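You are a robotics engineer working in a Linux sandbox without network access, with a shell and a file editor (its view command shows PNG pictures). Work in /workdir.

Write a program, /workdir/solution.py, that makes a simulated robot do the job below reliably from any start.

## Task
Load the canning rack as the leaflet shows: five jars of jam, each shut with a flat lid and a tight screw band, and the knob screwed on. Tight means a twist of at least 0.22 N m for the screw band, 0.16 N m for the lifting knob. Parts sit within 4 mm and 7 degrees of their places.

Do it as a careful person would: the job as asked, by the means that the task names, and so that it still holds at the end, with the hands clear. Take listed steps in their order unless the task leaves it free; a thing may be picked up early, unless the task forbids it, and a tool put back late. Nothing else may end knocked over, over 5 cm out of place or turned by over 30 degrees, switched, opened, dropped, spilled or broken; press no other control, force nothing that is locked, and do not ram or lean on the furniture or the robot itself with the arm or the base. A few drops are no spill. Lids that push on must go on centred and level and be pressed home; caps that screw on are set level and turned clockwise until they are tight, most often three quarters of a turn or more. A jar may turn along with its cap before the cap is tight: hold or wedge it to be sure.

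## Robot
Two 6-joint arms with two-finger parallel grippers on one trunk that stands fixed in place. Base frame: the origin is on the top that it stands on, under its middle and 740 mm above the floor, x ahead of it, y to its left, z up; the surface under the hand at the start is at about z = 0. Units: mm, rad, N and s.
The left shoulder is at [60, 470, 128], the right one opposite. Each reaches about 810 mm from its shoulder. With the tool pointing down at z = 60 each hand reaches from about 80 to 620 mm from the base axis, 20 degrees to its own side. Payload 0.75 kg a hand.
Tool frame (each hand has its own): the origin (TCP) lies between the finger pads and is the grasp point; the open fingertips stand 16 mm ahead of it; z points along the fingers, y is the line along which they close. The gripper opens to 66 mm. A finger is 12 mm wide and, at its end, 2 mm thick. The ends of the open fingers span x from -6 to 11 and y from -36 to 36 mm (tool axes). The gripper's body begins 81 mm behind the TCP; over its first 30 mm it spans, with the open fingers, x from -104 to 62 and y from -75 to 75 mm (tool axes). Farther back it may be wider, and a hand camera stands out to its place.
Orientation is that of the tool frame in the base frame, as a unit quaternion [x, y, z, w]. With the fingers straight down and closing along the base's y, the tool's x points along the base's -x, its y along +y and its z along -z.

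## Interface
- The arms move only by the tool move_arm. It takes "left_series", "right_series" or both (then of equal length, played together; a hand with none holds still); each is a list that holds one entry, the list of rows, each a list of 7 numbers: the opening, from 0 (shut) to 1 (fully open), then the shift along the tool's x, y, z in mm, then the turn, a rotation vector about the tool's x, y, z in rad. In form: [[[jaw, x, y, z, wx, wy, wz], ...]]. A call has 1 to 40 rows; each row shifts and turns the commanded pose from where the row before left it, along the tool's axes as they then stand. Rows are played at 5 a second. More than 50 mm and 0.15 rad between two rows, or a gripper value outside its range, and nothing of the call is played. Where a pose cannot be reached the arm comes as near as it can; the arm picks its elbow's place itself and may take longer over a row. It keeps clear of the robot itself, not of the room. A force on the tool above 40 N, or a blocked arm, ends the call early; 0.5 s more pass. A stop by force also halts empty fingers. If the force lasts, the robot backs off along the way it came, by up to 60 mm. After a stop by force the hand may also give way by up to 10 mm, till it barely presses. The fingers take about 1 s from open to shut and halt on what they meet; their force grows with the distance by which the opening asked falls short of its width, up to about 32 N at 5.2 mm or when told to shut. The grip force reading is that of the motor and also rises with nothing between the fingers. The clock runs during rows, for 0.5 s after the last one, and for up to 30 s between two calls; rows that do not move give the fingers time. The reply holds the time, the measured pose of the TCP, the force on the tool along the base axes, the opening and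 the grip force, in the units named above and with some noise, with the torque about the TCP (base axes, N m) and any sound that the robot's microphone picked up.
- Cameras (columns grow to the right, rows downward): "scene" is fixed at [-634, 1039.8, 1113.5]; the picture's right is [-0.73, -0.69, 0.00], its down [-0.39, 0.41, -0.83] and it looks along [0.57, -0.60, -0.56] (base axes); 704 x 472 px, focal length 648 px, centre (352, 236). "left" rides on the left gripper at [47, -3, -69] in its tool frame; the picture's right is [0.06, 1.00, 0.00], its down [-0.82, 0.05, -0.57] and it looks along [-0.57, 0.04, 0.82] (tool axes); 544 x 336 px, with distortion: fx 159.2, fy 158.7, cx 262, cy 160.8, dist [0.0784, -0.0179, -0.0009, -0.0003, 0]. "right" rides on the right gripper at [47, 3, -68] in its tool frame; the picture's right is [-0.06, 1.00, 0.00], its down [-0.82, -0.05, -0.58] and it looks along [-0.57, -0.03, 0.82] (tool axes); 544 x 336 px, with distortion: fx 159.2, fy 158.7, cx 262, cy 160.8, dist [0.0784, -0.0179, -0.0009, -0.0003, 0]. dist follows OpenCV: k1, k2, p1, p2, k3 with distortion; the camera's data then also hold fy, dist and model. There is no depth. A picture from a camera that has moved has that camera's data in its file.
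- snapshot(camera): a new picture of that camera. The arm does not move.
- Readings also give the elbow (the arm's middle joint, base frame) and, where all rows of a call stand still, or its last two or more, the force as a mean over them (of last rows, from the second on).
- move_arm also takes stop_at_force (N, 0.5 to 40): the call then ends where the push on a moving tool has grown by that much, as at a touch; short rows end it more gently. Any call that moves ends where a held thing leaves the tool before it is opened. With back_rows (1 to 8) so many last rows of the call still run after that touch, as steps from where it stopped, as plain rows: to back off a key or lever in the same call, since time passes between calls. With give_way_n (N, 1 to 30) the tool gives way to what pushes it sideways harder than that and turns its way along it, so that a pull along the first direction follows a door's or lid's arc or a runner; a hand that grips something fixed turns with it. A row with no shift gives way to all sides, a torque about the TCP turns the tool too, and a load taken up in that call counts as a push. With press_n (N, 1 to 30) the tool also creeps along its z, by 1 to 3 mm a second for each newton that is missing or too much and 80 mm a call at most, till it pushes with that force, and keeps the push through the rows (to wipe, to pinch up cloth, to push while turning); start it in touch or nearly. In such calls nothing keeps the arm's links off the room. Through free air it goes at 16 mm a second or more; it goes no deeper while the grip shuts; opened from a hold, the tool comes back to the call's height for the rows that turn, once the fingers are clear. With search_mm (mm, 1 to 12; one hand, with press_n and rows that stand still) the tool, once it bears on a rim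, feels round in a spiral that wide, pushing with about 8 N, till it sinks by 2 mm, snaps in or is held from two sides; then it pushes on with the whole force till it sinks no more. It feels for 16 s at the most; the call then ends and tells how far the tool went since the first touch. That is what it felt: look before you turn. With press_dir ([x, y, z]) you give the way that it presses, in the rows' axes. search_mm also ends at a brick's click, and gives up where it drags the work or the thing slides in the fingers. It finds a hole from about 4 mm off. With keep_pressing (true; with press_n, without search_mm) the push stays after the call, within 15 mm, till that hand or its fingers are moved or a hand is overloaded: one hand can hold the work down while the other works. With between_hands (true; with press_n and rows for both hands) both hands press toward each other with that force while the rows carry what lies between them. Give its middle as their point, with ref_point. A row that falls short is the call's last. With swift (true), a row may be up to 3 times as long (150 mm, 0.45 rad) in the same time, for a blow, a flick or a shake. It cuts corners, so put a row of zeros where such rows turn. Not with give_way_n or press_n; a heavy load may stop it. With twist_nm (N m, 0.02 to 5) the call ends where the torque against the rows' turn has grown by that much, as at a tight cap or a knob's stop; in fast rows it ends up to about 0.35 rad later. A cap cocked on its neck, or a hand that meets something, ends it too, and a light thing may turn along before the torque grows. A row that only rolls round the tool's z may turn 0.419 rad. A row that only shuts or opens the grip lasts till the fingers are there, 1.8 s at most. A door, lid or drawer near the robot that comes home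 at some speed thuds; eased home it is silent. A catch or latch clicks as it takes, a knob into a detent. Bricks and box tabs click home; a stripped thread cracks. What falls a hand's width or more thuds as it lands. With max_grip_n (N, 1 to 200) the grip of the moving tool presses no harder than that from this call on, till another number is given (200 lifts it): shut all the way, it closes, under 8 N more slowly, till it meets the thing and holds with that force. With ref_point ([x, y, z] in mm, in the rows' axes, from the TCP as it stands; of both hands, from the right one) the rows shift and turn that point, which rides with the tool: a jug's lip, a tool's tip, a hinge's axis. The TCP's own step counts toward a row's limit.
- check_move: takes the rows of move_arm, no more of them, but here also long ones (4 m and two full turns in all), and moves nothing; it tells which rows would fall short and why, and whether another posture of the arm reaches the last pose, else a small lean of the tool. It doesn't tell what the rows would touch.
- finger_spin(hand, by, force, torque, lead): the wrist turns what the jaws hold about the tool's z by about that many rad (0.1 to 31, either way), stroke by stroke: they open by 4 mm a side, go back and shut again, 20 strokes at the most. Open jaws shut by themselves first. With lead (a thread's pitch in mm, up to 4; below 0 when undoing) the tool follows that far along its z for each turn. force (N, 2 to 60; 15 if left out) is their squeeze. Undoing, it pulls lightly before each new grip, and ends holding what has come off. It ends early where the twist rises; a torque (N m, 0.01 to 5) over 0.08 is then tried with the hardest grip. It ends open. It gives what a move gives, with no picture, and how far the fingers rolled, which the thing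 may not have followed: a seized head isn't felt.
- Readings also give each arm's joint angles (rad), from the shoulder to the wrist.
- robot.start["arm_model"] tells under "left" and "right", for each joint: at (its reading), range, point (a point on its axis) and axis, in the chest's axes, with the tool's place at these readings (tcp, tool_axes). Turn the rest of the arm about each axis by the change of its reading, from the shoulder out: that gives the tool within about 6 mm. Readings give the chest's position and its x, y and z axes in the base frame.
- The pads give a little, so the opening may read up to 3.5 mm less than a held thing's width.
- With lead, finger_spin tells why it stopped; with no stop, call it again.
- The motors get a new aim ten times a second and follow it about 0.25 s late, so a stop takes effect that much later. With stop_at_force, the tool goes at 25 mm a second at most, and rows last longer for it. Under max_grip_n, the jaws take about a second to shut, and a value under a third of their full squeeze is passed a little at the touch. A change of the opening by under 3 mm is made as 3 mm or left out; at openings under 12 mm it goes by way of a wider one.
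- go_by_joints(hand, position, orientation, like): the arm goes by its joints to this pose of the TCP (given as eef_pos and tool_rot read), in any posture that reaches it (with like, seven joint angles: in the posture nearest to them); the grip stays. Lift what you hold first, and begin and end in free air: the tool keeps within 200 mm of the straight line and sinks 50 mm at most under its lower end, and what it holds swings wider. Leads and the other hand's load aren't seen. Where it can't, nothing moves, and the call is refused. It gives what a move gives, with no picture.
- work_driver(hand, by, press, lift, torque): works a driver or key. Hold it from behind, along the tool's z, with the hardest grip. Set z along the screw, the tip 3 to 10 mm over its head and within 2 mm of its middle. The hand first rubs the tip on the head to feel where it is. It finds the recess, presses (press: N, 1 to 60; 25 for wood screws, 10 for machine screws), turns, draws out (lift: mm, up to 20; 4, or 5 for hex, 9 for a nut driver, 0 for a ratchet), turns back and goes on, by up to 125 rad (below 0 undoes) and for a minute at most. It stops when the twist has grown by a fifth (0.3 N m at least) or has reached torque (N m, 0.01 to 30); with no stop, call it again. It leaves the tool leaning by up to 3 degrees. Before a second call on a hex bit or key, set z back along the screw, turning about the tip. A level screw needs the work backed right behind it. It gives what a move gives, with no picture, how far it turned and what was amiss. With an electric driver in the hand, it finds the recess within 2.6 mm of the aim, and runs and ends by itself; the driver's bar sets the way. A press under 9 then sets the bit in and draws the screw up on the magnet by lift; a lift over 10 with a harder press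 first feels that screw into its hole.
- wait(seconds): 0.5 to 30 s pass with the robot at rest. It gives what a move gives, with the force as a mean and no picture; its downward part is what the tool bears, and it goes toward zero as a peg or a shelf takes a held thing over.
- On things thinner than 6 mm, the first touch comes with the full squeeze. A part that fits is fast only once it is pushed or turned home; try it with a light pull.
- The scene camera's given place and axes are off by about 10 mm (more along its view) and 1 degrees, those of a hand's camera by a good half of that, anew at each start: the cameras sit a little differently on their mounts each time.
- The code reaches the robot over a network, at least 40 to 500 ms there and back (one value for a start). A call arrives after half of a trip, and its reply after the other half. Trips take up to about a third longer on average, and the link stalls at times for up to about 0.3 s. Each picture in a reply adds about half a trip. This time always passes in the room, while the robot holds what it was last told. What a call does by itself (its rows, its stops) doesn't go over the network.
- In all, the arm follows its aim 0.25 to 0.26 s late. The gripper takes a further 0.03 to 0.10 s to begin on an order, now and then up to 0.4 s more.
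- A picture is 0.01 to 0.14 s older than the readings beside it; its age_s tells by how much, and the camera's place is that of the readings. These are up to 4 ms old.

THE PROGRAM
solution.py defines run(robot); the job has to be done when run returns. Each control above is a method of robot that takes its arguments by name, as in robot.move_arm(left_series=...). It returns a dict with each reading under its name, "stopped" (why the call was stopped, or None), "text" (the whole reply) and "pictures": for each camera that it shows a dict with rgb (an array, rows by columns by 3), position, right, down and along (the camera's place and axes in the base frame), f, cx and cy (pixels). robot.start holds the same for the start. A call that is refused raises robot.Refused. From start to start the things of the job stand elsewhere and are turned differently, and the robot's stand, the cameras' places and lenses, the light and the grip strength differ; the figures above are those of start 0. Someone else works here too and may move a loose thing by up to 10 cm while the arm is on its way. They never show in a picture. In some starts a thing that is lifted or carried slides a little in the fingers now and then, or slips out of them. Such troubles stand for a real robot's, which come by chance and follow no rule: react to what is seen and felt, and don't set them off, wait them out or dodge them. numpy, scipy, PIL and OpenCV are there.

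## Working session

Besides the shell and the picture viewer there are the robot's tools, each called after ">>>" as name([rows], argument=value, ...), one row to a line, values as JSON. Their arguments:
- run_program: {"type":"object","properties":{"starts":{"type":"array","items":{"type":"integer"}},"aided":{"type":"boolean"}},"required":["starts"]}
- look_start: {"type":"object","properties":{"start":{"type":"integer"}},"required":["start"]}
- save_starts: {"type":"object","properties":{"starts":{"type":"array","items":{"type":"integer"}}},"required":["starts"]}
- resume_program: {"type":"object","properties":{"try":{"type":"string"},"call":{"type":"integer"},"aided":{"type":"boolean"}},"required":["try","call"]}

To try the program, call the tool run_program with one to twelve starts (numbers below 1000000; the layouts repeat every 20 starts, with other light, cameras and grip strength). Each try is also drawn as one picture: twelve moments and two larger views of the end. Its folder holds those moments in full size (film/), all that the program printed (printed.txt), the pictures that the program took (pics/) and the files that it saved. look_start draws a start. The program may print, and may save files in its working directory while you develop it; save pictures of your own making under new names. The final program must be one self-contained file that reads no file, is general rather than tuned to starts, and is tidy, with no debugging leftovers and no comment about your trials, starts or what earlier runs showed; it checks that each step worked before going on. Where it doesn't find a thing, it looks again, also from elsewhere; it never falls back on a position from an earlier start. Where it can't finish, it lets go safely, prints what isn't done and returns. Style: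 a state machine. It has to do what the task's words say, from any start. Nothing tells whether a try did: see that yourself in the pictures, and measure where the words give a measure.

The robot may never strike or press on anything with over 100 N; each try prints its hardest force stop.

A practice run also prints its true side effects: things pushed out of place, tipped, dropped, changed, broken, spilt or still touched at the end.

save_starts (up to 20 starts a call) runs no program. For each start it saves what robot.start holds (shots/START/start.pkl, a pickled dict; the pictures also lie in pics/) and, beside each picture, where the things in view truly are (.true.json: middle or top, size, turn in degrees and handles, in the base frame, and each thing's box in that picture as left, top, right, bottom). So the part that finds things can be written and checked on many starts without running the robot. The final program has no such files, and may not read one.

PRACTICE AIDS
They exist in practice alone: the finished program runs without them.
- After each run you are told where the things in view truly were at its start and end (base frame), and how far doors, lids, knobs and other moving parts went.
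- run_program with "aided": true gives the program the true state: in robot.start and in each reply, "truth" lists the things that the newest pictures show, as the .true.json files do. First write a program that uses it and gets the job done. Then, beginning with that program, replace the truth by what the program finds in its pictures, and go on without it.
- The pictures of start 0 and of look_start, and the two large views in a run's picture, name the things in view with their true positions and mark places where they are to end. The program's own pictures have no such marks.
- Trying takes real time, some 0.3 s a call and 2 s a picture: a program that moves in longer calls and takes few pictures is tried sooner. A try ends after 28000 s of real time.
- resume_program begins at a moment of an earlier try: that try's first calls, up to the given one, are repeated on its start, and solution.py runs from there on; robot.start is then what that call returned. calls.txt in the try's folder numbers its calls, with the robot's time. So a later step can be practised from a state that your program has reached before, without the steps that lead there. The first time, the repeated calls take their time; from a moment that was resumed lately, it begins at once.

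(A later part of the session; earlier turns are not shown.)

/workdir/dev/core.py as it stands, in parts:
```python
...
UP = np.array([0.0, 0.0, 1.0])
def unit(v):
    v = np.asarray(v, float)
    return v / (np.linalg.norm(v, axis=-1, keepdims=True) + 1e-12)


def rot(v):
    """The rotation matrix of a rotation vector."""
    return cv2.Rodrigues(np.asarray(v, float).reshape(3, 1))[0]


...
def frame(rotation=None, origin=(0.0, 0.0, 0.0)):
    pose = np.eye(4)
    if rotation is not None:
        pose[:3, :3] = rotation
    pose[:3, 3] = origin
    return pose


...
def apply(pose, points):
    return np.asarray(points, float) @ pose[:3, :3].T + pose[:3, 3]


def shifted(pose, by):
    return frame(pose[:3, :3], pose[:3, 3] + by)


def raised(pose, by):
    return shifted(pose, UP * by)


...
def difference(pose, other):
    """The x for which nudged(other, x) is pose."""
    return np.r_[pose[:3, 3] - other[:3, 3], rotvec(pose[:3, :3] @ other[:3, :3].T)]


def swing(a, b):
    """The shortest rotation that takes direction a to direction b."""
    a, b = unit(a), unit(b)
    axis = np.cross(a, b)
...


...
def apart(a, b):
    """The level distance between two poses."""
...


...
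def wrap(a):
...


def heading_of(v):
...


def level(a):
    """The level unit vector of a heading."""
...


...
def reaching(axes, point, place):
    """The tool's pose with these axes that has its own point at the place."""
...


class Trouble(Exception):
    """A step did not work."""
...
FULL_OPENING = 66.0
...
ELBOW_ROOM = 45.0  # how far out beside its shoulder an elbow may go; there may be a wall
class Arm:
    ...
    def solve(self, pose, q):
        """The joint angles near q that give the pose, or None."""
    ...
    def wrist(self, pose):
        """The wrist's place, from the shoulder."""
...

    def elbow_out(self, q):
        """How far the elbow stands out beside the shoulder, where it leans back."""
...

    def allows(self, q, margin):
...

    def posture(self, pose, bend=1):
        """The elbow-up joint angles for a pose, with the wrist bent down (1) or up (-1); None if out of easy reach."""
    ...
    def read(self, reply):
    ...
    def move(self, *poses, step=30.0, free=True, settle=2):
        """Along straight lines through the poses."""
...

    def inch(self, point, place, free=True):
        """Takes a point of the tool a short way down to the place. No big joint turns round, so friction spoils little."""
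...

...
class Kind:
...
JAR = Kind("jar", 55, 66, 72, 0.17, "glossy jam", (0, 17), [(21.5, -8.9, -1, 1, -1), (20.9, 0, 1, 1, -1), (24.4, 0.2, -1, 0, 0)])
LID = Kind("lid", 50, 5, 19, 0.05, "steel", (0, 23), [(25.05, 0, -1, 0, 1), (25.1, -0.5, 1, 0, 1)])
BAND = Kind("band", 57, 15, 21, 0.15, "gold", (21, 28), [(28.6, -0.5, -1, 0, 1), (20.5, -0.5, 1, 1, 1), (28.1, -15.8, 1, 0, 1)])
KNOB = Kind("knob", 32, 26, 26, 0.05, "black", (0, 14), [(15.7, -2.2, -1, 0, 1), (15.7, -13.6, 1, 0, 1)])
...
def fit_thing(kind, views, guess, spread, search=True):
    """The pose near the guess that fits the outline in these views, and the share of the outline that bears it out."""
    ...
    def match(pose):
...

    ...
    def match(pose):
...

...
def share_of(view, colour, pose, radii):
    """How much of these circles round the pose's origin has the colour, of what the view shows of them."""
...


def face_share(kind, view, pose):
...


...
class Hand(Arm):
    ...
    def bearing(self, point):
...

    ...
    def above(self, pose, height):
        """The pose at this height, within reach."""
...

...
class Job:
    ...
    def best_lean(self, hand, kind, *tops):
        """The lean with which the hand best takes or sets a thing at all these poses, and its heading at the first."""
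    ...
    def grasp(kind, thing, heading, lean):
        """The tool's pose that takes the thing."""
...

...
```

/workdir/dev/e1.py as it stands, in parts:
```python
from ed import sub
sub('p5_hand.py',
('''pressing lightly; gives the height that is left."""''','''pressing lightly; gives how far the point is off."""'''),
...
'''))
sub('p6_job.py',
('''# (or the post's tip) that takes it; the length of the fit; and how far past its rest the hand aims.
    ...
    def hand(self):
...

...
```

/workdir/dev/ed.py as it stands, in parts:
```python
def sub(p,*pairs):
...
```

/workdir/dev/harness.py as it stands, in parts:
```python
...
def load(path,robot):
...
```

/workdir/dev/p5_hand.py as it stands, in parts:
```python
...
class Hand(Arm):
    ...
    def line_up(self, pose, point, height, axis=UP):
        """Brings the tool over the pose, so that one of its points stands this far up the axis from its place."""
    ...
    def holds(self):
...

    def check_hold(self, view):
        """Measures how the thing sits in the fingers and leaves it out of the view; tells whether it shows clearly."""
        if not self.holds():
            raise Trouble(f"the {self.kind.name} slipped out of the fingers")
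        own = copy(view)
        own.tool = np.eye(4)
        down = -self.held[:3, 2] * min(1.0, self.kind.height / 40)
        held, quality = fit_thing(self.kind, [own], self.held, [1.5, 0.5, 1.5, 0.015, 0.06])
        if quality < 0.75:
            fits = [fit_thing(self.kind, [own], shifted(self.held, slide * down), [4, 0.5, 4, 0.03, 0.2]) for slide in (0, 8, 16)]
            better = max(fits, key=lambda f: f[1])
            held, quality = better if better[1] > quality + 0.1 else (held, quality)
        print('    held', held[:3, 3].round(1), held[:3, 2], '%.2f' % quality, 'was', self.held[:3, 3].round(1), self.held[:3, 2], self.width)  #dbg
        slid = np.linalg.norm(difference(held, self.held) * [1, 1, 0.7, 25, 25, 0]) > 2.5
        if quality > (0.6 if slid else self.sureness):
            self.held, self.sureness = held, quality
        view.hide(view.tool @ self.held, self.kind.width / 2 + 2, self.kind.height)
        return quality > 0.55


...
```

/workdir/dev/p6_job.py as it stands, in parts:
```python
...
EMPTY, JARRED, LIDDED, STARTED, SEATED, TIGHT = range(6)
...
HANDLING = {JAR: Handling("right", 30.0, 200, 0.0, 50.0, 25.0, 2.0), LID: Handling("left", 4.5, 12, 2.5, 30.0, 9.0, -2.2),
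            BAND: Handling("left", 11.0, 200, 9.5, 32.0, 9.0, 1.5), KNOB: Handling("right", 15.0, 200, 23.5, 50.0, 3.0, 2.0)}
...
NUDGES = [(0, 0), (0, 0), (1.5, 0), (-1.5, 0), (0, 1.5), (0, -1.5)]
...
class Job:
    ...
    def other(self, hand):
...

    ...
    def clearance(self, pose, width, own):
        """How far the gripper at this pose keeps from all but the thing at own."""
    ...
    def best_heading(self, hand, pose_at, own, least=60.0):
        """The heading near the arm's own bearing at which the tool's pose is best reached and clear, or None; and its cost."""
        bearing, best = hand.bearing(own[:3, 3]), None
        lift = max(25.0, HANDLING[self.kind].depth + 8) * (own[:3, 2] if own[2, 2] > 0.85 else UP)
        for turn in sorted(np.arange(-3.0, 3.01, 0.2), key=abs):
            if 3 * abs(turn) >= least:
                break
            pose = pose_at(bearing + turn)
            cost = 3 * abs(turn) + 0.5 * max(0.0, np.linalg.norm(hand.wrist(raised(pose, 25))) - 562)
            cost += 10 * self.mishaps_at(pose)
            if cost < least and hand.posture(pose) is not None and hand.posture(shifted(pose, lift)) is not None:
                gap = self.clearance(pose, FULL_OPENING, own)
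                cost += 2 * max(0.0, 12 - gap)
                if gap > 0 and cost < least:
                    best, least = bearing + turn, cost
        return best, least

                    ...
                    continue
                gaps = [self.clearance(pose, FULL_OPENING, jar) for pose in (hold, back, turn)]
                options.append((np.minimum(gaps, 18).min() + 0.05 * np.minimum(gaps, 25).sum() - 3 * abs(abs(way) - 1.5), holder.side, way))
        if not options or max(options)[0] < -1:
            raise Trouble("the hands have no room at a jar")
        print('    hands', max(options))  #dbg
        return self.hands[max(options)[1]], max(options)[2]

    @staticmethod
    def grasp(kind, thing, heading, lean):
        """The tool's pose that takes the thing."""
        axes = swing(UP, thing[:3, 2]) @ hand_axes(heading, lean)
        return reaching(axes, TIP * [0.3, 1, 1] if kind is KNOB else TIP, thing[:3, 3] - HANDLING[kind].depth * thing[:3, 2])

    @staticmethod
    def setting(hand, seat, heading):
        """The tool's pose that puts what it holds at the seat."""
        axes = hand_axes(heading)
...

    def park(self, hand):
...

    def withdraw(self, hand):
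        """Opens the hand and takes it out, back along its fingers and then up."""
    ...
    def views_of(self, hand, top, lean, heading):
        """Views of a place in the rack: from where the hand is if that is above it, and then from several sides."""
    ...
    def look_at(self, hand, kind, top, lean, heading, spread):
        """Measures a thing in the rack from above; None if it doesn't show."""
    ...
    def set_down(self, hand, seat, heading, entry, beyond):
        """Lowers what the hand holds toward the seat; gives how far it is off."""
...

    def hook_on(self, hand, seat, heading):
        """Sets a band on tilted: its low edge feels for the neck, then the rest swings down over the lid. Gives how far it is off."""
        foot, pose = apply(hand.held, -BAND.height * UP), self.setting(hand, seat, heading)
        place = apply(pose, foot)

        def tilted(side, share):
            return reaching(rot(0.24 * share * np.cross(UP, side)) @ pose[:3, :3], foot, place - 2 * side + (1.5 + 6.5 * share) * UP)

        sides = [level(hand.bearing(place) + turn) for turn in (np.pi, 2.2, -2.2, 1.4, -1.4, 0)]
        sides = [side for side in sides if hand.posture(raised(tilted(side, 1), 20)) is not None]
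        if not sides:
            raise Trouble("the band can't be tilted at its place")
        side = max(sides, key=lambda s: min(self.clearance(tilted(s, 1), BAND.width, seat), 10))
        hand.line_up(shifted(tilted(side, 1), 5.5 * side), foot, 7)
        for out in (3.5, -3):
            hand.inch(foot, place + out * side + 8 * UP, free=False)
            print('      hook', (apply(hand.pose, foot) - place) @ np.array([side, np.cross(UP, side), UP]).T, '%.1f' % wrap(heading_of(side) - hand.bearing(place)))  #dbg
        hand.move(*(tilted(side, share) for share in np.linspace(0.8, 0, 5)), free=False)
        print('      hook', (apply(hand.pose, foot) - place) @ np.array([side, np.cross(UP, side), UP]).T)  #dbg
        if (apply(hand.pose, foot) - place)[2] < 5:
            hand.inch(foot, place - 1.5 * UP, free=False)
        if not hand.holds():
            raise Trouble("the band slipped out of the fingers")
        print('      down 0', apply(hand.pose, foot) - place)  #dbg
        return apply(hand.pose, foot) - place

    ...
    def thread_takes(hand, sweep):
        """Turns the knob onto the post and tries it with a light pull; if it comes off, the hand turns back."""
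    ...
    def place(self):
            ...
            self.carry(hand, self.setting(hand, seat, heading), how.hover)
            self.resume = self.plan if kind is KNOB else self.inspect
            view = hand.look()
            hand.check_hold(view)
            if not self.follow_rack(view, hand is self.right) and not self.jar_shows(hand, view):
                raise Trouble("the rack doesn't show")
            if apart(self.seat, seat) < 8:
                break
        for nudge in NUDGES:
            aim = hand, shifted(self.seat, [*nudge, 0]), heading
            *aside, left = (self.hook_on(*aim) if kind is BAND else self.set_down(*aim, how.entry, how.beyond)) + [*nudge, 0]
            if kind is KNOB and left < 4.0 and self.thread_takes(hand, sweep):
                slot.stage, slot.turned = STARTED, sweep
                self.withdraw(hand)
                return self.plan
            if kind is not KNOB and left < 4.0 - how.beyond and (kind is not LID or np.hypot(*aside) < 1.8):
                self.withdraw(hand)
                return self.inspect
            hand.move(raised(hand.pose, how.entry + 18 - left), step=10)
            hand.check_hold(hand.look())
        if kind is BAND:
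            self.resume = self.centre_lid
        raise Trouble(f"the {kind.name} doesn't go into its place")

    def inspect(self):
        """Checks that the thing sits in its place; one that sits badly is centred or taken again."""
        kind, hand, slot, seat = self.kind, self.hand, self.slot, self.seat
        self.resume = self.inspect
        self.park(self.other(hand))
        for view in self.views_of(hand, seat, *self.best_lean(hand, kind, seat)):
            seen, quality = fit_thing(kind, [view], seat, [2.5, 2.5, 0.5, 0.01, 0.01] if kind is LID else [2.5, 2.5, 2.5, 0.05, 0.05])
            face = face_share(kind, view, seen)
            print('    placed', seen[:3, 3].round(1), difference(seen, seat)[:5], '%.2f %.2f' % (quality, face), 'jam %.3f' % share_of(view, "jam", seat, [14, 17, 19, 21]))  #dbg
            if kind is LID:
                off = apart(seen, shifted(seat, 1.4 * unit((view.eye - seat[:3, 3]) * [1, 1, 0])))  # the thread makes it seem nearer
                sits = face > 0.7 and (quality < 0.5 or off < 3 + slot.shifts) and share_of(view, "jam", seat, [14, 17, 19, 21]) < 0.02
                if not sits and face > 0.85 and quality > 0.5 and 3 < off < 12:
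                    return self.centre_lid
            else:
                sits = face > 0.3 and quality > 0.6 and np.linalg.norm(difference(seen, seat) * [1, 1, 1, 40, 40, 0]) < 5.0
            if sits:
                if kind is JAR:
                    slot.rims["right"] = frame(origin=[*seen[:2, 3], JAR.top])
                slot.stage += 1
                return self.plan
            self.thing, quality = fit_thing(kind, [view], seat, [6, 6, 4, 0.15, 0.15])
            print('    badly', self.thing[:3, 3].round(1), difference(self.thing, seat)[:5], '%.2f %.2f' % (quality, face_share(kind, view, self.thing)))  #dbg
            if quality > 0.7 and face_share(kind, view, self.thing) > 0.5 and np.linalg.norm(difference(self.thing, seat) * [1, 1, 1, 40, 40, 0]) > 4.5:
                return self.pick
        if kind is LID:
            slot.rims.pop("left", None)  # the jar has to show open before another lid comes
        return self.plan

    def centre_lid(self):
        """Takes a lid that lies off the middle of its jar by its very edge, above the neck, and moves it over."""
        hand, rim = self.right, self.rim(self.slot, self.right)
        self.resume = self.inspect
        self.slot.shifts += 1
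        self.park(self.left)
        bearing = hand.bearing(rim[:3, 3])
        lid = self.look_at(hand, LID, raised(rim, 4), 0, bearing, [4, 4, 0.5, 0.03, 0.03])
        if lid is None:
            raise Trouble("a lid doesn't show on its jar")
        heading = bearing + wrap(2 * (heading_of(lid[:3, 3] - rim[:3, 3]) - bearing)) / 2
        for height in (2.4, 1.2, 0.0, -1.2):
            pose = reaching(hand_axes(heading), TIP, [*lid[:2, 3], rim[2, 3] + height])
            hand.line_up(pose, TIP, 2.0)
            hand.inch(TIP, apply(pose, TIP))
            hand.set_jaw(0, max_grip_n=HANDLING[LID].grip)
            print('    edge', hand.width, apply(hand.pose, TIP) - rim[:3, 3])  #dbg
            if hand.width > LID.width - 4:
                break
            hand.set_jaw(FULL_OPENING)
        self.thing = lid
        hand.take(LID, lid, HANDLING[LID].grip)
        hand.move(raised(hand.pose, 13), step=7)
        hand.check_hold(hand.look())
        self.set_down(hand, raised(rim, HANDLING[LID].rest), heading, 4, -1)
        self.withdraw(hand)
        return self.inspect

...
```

View /workdir/v/a.png

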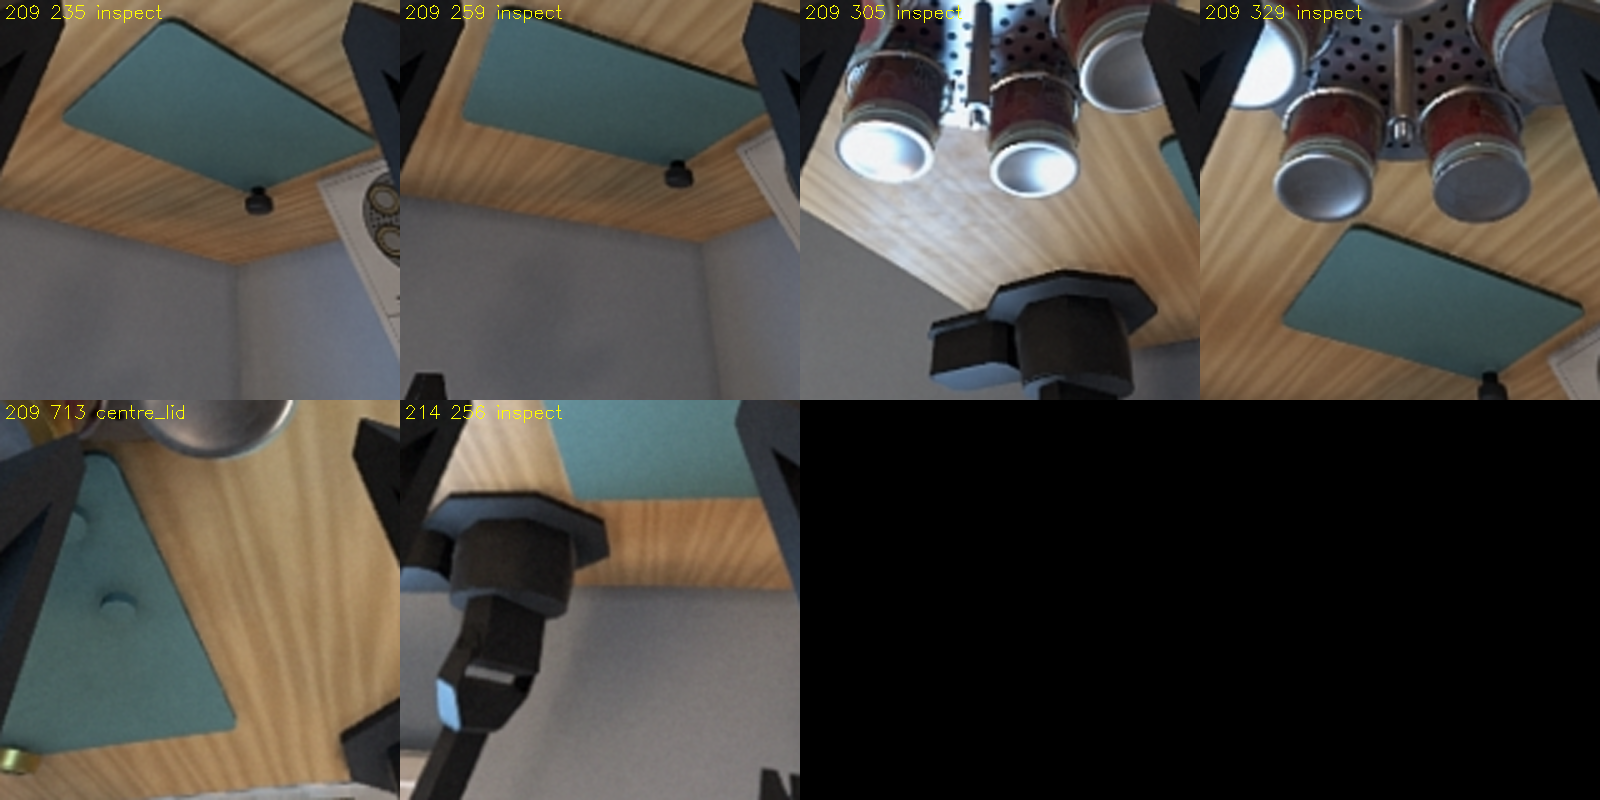

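```bash
cd /workdir && cat > dev/heldstat.py <<'EOF'
import sys,re,glob,numpy as np
np.set_printoptions(precision=2,suppress=True,linewidth=200)
kind=sys.argv[1]; R={'pick':[],'place':[]}
for run in sys.argv[2:]:
  for f in sorted(glob.glob(f'/workdir/runs/{run}_*/printed.txt')):
    st=None
    for l in open(f):
        m=re.match(r'\[(\d+)\] (\w+) (\w*) (\d?)',l)
        if m: st=m[2] if m[3]==kind and m[2] in R else None; n=m[1]; first=True
        m=re.match(r'\s+held \[(.*?)\] \[(.*?)\] (\S+) was \[(.*?)\] \[(.*?)\] (\S+)',l)
        if m and st and first:
            first=False; a,b,c,d=[np.array(m[i].split(),float) for i in (1,2,4,5)]
            R[st].append((f.split('/')[-2][2:].replace('start',''),n,a-c,b-d,float(m[3])))
for st,rows in R.items():
    q=np.array([r[4] for r in rows]); d=np.array([r[2] for r in rows])
    print(st,len(rows),'q',np.percentile(q,[2,10,50,90]),'median d',np.median(d,0),'sd',1.48*np.median(np.abs(d-np.median(d,0)),0))
    big=[r for r in rows if np.linalg.norm(np.r_[r[2]*[1,1,.7],25*r[3]])>2.5 and r[4]>.6]
    print(' accepted jumps',len(big))
    for r in big[:22]: print('  ',*r)
EOF
python3 dev/heldstat.py lid 024 026 029 034
```

```text
pick 230 q [0.68 0.77 0.9  0.98] median d [0.  0.  0.6] sd [0.3  0.15 0.44]
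 accepted jumps 7
   4_126 225 [-3.4  0.6  3. ] [-0.04  0.01  0.01] 0.77
   4_130 204 [-1.8  1.1  1.4] [-0.06  0.03  0.02] 0.78
   9_172 349 [-2.3 -0.1  0.5] [-0.17 -0.03  0.01] 0.82
   9_182 224 [0.6 1.1 0.9] [ 0.09 -0.06 -0.02] 0.92
   9_182 369 [ 3.2  0.2 -1.1] [ 0.07  0.02 -0.04] 0.88
   4_204 519 [-7.7 -0.7 16.7] [-0.02  0.    0.  ] 0.97
   4_209 237 [-3.1  0.2  2.5] [-0.05  0.01  0.01] 0.77
place 225 q [0.5  0.62 0.76 0.89] median d [0.3 0.  0.2] sd [0.44 0.15 0.74]
 accepted jumps 6
   4_126 236 [ 3.1 -0.3 -1.1] [ 0.09 -0.01 -0.02] 0.85
   4_130 215 [ 1.8 -0.8  0.7] [ 0.1  -0.02 -0.03] 0.88
   6_151 303 [ 1.2 -0.1  3.7] [-0.01 -0.01  0.  ] 0.81
   4_200 299 [ 1.   0.5 -2.9] [-0.05  0.01  0.  ] 0.68
   4_209 290 [-0.3  0.   2.3] [ 0.08  0.01 -0.01] 0.81
   4_209 317 [ 3.7 -0.1 -3.2] [0.05 0.01 0.  ] 0.66
```

```bash
cd /workdir && sed -n '58,72p;116,150p' runs/034_start205/printed.txt | grep -v "inch\|plan\|recover\|TROUBLE" | cut -c1-120; sed -n 1,8p runs/034_start216/printed.txt | cut -c1-200; sed -n '476,486p' runs/034_start201/printed.txt | cut -c1-120
```

```text
      down 7.0 [ 0.9  -0.14  7.29] [1.0, -3.9, 1.0]
      down -2.0 [0.52 0.92 0.72] [0.2, 0.7, 2.8]
[111] inspect jar 2 t=164
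    placed [173.3  24.6  72.1] [ 1.52  0.14  0.12 -0.04  0.01] 0.94 1.00 jam 0.691
[112] find jar 0 t=164
    guess [ 217.17 -372.86   72.77] [-0.22 -0.03  0.97] -0.24 0.15342887830462293
[114] pick jar 0 t=171
    near [ 218.4 -376.3   71.3] [-0.23 -0.09  0.97] 0.94 1.00 -0.08
    near [ 217.8 -376.3   71.5] [-0.28 -0.07  0.96] 0.94 1.00 -0.24
pick: the right arm can't reach [ 217. -376.   95.]
[122] find jar 0 t=180
      down -2.0 [0.87 2.53 0.32] [0.6, -0.3, 1.4]
[177] inspect jar 3 t=263
    placed [139.5 -49.8  71.1] [-0.48  1.53 -0.92 -0.02  0.02] 0.94 1.00 jam 0.734
[178] find jar 4 t=263
    guess [ 217.18 -374.88   72.18] [-0.23 -0.05  0.97] -0.32 0.5440279826523272
[182] pick jar 4 t=273
    near [ 218.1 -375.9   70.3] [-0.21 -0.    0.98] 0.97 0.95 0.32
pick: the right arm can't reach [ 211. -377.  114.]
[188] find jar 4 t=285
    guess [ 217.03 -374.46   72.51] [-0.22 -0.05  0.97] -0.32 0.5464278112264184
[192] pick jar 4 t=294
    near [ 218.8 -375.8   70.5] [-0.24 -0.05  0.97] 0.94 0.98 -0.16
    near [ 217.9 -375.9   71.2] [-0.29 -0.03  0.96] 0.98 1.00 -0.24
pick: the right arm can't reach [ 217. -376.   95.]
[200] find jar 4 t=305
    guess [ 217.22 -374.75   71.99] [-0.22 -0.05  0.97] -0.32 0.5445122289054262
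[204] pick jar 4 t=312
    near [ 218.6 -375.9   70.8] [-0.23 -0.05  0.97] 0.96 0.98 -0.16
    near [ 217.7 -376.2   71.2] [-0.27 -0.08  0.96] 0.94 1.00 -0.32
    at [-0.76  0.17 -0.58] [-0.01 -0.01 -0.01]
    held [ 10.3   0.3 -11.6] [ 0.28  0.01 -0.96] 0.87 was [ 11.5   0.  -13.1] [ 0.31 -0.01 -0.95] 54.0
[218] place jar 4 t=329
    carry [ 98.  99.  99.  99.  98.  97. 105. 103.] 0.0
    held [ 10.    0.5 -11.4] [ 0.28  0.02 -0.96] 0.92 was [ 10.3   0.3 -11.6] [ 0.28  0.01 -0.96] 54.0
[0] fit_cameras   t=0
[12] fit_arms   t=12
    misfit [84.17  4.56  0.37  1.04  0.78  0.3   0.39  0.5   0.22  0.2 ]
    offsets [ 2.51  0.44 -0.23 -4.03 -3.23  1.23 -0.99  0.39 -0.21  0.28  2.05 -2.09] 10 [310.74  -4.86   0.  ]
fit_arms: the sightings of the rack don't agree
    TROUBLE
[34] recover   t=52
[36] fit_arms   t=54
[717] plan band 2 t=1313
[718] find knob  t=1316
    guess [ 431.58 -323.57   26.  ] [0. 0. 1.] 0.0 1.5748167924266292
[722] examine_knob knob  t=1324
    knob [ 449.81 -342.23   11.49] [ 0.89 -0.02  0.45] 0.25
examine_knob: the knob isn't where it was seen
    TROUBLE
[728] recover knob  t=1343
[732] plan knob  t=1352
[732] find knob  t=1352
    fallen? [163.25 -21.91  35.5 ] [0.34 0.94 0.  ] 0.05
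```

```bash
cd /workdir/dev && python3 - <<'EOF' 2>&1 | cut -c1-170
from harness import *
job,name=load('/workdir/runs/034_start205/ck/114.pkl',None); hand=job.right
for ax,p in (([-.23,-.09,.97],[218.4,-376.3,71.3]),([-.21,0,.98],[218.1,-375.9,70.3])):
    g=frame(swing(UP,ax),p); lean,heading=job.best_lean(hand,JAR,g,job.seat)
    look=hand.above(shifted(job.grasp(JAR,g,heading,lean),58*g[:3,2]*[1,1,0]),g[2,3]+44); q=hand.posture(look)
    print('lean',lean,'rel heading',wrap(heading-hand.bearing(g[:3,3])),'look q',q,hand.elbow_out(q),hand.wrist(look))
    t=frame(swing(UP,[-.28,-.07,.96]),[217.8,-376.3,71.5]); pose=shifted(job.grasp(JAR,t,heading,lean),38*t[:3,2])
    q2=hand.solve(pose,q); print('  goal',q2,hand.elbow_out(q2),hand.wrist(pose),hand.allows(q2,0))
print(hand.limits.T)
EOF
```

```text
lean -0.24 rel heading -0.3999999999999977 look q [ 0.47 -0.51  2.44  0.05  1.26  0.31] 43.12562152276347 [166.02  84.93 186.79]
  goal [ 0.52 -0.54  2.53  0.01  1.1   0.38] 51.42808642492894 [148.22  85.08 166.81] True
lean -0.24 rel heading 2.6645352591003757e-15 look q [ 0.66 -0.43  2.39 -0.1   1.31  0.17] 42.81304116951 [163.62 127.88 183.62]
  goal [ 0.64 -0.52  2.52 -0.1   1.12  0.15] 57.85540056991087 [141.21 105.45 166.25] True
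[[-3.05 -1.82  0.03 -3.05 -1.83 -3.05]
 [ 3.05  1.22  3.11  3.05  2.2   3.05]]
```

```bash
cd /workdir && cat > /tmp/e4.py <<'EOF'
import sys; sys.path.insert(0,'/workdir/dev')
from ed import sub
s=open('/workdir/dev/p6_job.py').read()
a=s.index('    def hook_on(self, hand, seat, heading):'); b=s.index('    @staticmethod\n    def thread_takes')
s=s[:a]+s[b:]
a=s.index('        for nudge in NUDGES:\n'); b=s.index('    def centre_lid(self):')
s=s[:a]+'''        if kind is BAND:
            return self.hook_on(heading)
        for nudge in NUDGES:
            *aside, left = self.set_down(hand, shifted(self.seat, [*nudge, 0]), heading, how.entry, how.beyond) + [*nudge, 0]
            if kind is KNOB and left < 4.0 and self.thread_takes(hand, sweep):
                slot.stage, slot.turned = STARTED, sweep
                self.withdraw(hand)
                return self.plan
            if kind is not KNOB and left < 4.0 - how.beyond and (kind is not LID or np.hypot(*aside) < 1.8):
                self.withdraw(hand)
                return self.inspect
            hand.move(raised(hand.pose, how.entry + 18 - left), step=10)
            hand.check_hold(hand.look())
        raise Trouble(f"the {kind.name} doesn't go into its place")

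    def hook_on(self, heading):
        """Sets a band on tilted: its low edge feels for the neck, then the rest swings down over the lid."""
        hand, seat = self.hand, self.seat
        foot, pose = apply(hand.held, -BAND.height * UP), self.setting(hand, seat, heading)
        place = apply(pose, foot)

        def tilted(side, share):
            return reaching(rot(0.24 * share * np.cross(UP, side)) @ pose[:3, :3], foot, place - 2 * side + (1.5 + 6.5 * share) * UP)

        sides = [level(hand.bearing(place) + turn) for turn in (np.pi, 2.2, -2.2, 1.4, -1.4, 0)]
        sides = [side for side in sides if hand.posture(raised(tilted(side, 1), 20)) is not None]
        if not sides:
            raise Trouble("the band can't be tilted at its place")
        side = max(sides, key=lambda s: min(self.clearance(tilted(s, 1), BAND.width, seat), 10))
        hand.line_up(shifted(tilted(side, 1), 5.5 * side), foot, 7)
        for out in (3.5, -3):
            hand.inch(foot, place + out * side + 8 * UP, free=False)
            print('      hook', (apply(hand.pose, foot) - place) @ np.array([side, np.cross(UP, side), UP]).T, '%.1f' % wrap(heading_of(side) - hand.bearing(place)))  #dbg
        hand.move(*(tilted(side, share) for share in np.linspace(0.8, 0, 5)), free=False)
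        print('      hook', (apply(hand.pose, foot) - place) @ np.array([side, np.cross(UP, side), UP]).T)  #dbg
        if not hand.holds():
            raise Trouble("the band slipped out of the fingers")
        if (apply(hand.pose, foot) - place)[2] > 6:
            hand.move(raised(hand.pose, 18), step=10)
            self.resume = self.centre_lid
            raise Trouble("the band doesn't go over the lid")
        hand.inch(foot, place - HANDLING[BAND].beyond * UP, free=False)
        print('      down 0', apply(hand.pose, foot) - place)  #dbg
        self.withdraw(hand)
        return self.inspect

    def inspect(self):
        """Checks that the thing sits in its place; one that sits badly is centred or taken again."""
        kind, hand, slot, seat = self.kind, self.hand, self.slot, self.seat
        self.resume = self.inspect
        self.park(self.other(hand))
        for view in self.views_of(hand, seat, *self.best_lean(hand, kind, seat)):
            seen, quality = fit_thing(kind, [view], seat, [2.5, 2.5, 0.5, 0.01, 0.01] if kind is LID else [2.5, 2.5, 2.5, 0.05, 0.05])
            face = face_share(kind, view, seen)
            print('    placed', seen[:3, 3].round(1), difference(seen, seat)[:5], '%.2f %.2f' % (quality, face), 'jam %.3f' % share_of(view, "jam", seat, [14, 17, 19, 21]))  #dbg
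            if kind is LID:
                off = apart(seen, shifted(seat, 1.4 * unit((view.eye - seat[:3, 3]) * [1, 1, 0])))  # the thread makes it seem nearer
                sits = face > 0.7 and (quality < 0.5 or off < 3 + slot.shifts) and share_of(view, "jam", seat, [14, 17, 19, 21]) < 0.02
            else:
                sits = face > 0.3 and quality > 0.6 and np.linalg.norm(difference(seen, seat) * [1, 1, 1, 40, 40, 0]) < 5.0
            if sits:
                if kind is JAR:
                    slot.rims["right"] = frame(origin=[*seen[:2, 3], JAR.top])
                slot.stage += 1
                return self.plan
            if kind is LID and face > 0.5 and slot.shifts < 5:
                return self.centre_lid
            self.thing, quality = fit_thing(kind, [view], seat, [6, 6, 4, 0.15, 0.15])
            print('    badly', self.thing[:3, 3].round(1), difference(self.thing, seat)[:5], '%.2f %.2f' % (quality, face_share(kind, view, self.thing)))  #dbg
            if quality > 0.7 and face_share(kind, view, self.thing) > 0.5 and np.linalg.norm(difference(self.thing, seat) * [1, 1, 1, 40, 40, 0]) > 4.5:
                return self.pick
        if kind is LID:
            slot.rims.pop("left", None)  # the jar has to show open before another lid comes
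        return self.plan

'''+s[b:]
open('/workdir/dev/p6_job.py','w').write(s)
sub('p6_job.py',
("""        self.resume = self.inspect
        self.slot.shifts += 1
""","""        self.kind, self.slot.stage, self.resume = LID, JARRED, self.inspect
        self.slot.shifts += 1
"""),
("lid = self.look_at(hand, LID, raised(rim, 4), 0, bearing, [4, 4, 0.5, 0.03, 0.03])","lid = self.look_at(hand, LID, raised(rim, 4), 0, bearing, [6, 6, 0.5, 0.03, 0.03])"),
("""            if cost < least and hand.posture(pose) is not None and hand.posture(shifted(pose, lift)) is not None:
                gap = self.clearance(pose, FULL_OPENING, own)
                cost += 2 * max(0.0, 12 - gap)
""","""            lifted = hand.posture(shifted(pose, lift)) if cost < least else None
            if lifted is not None and hand.posture(pose) is not None:
                gap = self.clearance(pose, FULL_OPENING, own)
                cost += 2 * max(0.0, 12 - gap) + 0.4 * max(0.0, hand.elbow_out(lifted) + 15 - ELBOW_ROOM)
"""))
sub('p5_hand.py',
("""        if quality > (0.6 if slid else self.sureness):
""","""        needed = 0.87 if self.kind is LID else 0.6  # a lid has little room to slide, and its edge is easily mistaken
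        if quality > (needed if slid else self.sureness):
"""))
EOF
python3 /tmp/e4.py && python3 dev/build.py; cat dev/drop.py; cat dev/calib.py | head -30; python3 dev/dropsum.py 025 2>/dev/null | head -30 | cut -c1-160; grep -n "def colours" -A22 dev/p3_view.py
```

```text
"""dev only: run in which things are let go mid-carry, to practise the recovery"""
import sys,os; sys.path.insert(0,'/workdir/dev')
from exp import *
WHICH=(JAR,); STOP=('sight_rims',)
def run(robot):
    robot=Recorder(robot); job=Job(robot)
    rng=np.random.default_rng(int(os.getcwd().split('start')[-1])); done=set(); follow=Arm.follow
    def leaky(self,track,free=True,settle=2):
        key=(job.kind and job.kind.name,id(job.slot))
        if robot.tag=='place' and self.kind in WHICH and key not in done and len(track)>=6 and apart(self.pose,job.rack)>110:
            done.add(key); k=int(rng.integers(2,int(.85*len(track))+1)); play=Arm.play
            def p(s,rows,**o):
                Arm.play=play
                rows=[list(r) for r in rows[:-2]]; rows[-1][0]=1.0; rows+=[[1.0,0,0,0,0,0,0]]*2
                play(s,rows); play(s,[[1.0,0,0,0,0,0,0]]*2); return False
            name=self.kind.name; Arm.play=p
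            try: follow(self,track[:k],free,settle)
            except Trouble: pass
            at=self.pose[:3,3]; self.rise(170); self.look(); near=[t for t in robot.truth if name in t['name'] and 'board' not in t['name']]
            print('DROP',name,k,len(track),at,[(t['centre'],t['tilt']) for t in near])
            raise Trouble('dropped')
        return follow(self,track,free,settle)
    Arm.follow=leaky
    loop(job,job.fit_cameras,robot,stop=lambda j,s:s.__name__ in STOP); print(' '*2600+'.')
"""dev: replays the first states of a run without checkpoints, to get its calibration; gives calibrated views"""
from exp import *
from rec import read_log
import io,contextlib
class Replayer:
    Refused=RuntimeError
    def __init__(s,log): s.log=log; s.start=log[0][2]; s.i=0
    def __getattr__(s,name):
        def g(**k):
            s.i+=1; assert s.log[s.i][0]==name,(s.i,name,s.log[s.i][0]); return s.log[s.i][2]
        return g
def cal(d):
    p='/workdir/runs/'+d+'/cal.pkl'
    if not os.path.exists(p):
        import glob
        cks=sorted(glob.glob('/workdir/runs/'+d+'/ck/*.pkl'),key=lambda f:int(f.split('/')[-1][:-4]))
        if cks: job,_=load(cks[-1],None)
        else:
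            job=Job(Replayer(read_log('/workdir/runs/'+d))); s=job.fit_cameras
            with contextlib.redirect_stdout(io.StringIO()):
                while s!=job.plan: s=job.step(s)
        pickle.dump(({k:(h.offsets,h.mount,getattr(h,'cast',np.zeros(2))) for k,h in job.hands.items()},job.rack),open(p,'wb'))
    return pickle.load(open(p,'rb'))
def cviews(d,pred):
    c,rack=cal(d); log=read_log('/workdir/runs/'+d); job=Job(Replayer(log)); job.rack=rack; out=[]
    for k,h in job.hands.items(): h.offsets,h.mount,h.cast=c[k]
    for name,k,r in log[1:]:
        if name=='snapshot':
            if pred(k,r):
                h=job.hands[k['camera']]; v=View(r['pictures'][h.side],h.pose,h.mount,h.width,h.cast); v.raw=r['pictures'][h.side]['rgb']; v.n=k['n']; v.tag=k['tag']; v.truth=r.get('truth'); v.side=h.side; v.run=d; out.append(v)
== 137
159 lid 8/16 [297.  55. 134.] [([293, 94, 3], 0)] insp
198 lid 5/5 [269. -64. 138.] [] insp
244 lid 2/8 [338.  90. 135.] [([441, 88, 3], 180)] pick: the lid isn't where it was s | SKIP
274 lid 3/8 [394.  86. 137.] [([423, 62, 6], 9)] insp
310 lid 7/8 [210.  41. 133.] [] pick: the left fingers shut to 37  | SKIP
345 band 7/16 [326. 131. 137.] [([325, 147, 20], 9)] insp
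391 band 4/16 [395. 223. 137.] [([267, 445, 13], 11)] place: the band doesn't go into it | insp
468 band 11/16 [263.  26. 138.] [] insp
507 band 10/16 [357. 198. 138.] [] pick: the band isn't where it was  | SKIP
536 band 8/16 [392. 188. 138.] [] pick: the band isn't where it was  | SKIP
== 138
129 lid 6/8 [224. -68. 135.] [([232, -53, 24], 139)] insp
164 lid 5/8 [316.  13. 136.] [([328, 41, 3], 0)] place: the lid's place can't be re | SKIP
219 lid 6/8 [217. -37. 135.] [([232, -53, 24], 139)] SKIP
237 lid 6/7 [259.  44. 133.] [([258, 61, 10], 176)] pick: the left arm can't reach the | SKIP
276 lid 14/33 [252.   3. 136.] [([232, -53, 24], 139)] SKIP
296 band 9/16 [272.  53. 138.] [([281, 69, 18], 8)] pick: the band isn't where it was  | SKIP
325 band 6/8 [300.  -1. 139.] [([310, 28, 21], 19)] insp
368 band 16/16 [135. -63. 137.] [([194, -26, 35], 117)] insp
408 band 8/8 [253.   4. 139.] [([310, 29, 13], 1)] pick: the band isn't where it was  | SKIP
435 band 14/16 [189.  11. 136.] [([188, -29, 34], 117)] insp
== 141
132 lid 4/8 [274.  -1. 133.] [] pick: the left arm stopped on its  | SKIP
168 lid 6/8 [302.  -1. 136.] [([310, 16, 8], 1)] insp
206 lid 7/8 [157. -36. 133.] [([174, -38, 30], 110)] pick: the lid isn't where it was s | SKIP
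235 lid 7/7 [256.  17. 133.] [([324, 38, 3], 180)] pick: the left arm stopped on its  | SKIP
267 lid 7/8 [189.  35. 136.] [([174, -38, 30], 110)] insp
313 band 1/16 [240. 269. 138.] [] insp
353 band 10/16 [293.  85. 139.] [([256, 154, 16], 180)] insp
88:    def colours(self):
89-        """For each colour of the job, 1 at the pixels that have it."""
90-        red, blue = self.hues
91-        wood = (red > 0.0) & (red < 0.6) & (blue < -0.14) & (red + blue > -0.25)
92-        teal = (red < -0.13) & (red + blue < -0.1) & (blue > -0.16)
93-        light = self.grey / np.percentile(self.grey[self.free > 0], 40)
94-        jam = (red > 0.3) & (red + blue > 0.27)
95-        masks = {"jam": jam, "glossy jam": jam | ((light > 1.2) & (red > 0.15) & (red + blue > 0.09)),
96-                 "steel": (red + blue > -0.07) & (red < 0.22) & (blue > -0.14) & (self.grey > 50),
97-                 "gold": (blue < -0.16) & (red + blue < -0.16),
98-                 "black": (light < 0.58) & (red + blue > -0.1) & (red < 0.3),
99-                 "wood": wood, "table": wood | teal}
100-        return {name: blur(mask.astype(np.float32), 0.7) for name, mask in masks.items()}
101-
102-    def pixels(self, local):
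103-        """Pixel places of points in the camera's frame."""
104-        k1, k2, p1, p2 = self.dist[:4]
105-        depth = np.maximum(local[..., 2], 1.0)
106-        x, y = local[..., 0] / depth, local[..., 1] / depth
107-        r2 = np.minimum(x * x + y * y, 3.6)
108-        gain = 1 + r2 * (k1 + r2 * k2)
109-        return np.stack([x * gain + 2 * p1 * x * y + p2 * (r2 + 2 * x * x),
110-                         y * gain + p1 * (r2 + 2 * y * y) + 2 * p2 * x * y], -1) * self.focal + self.centre
```

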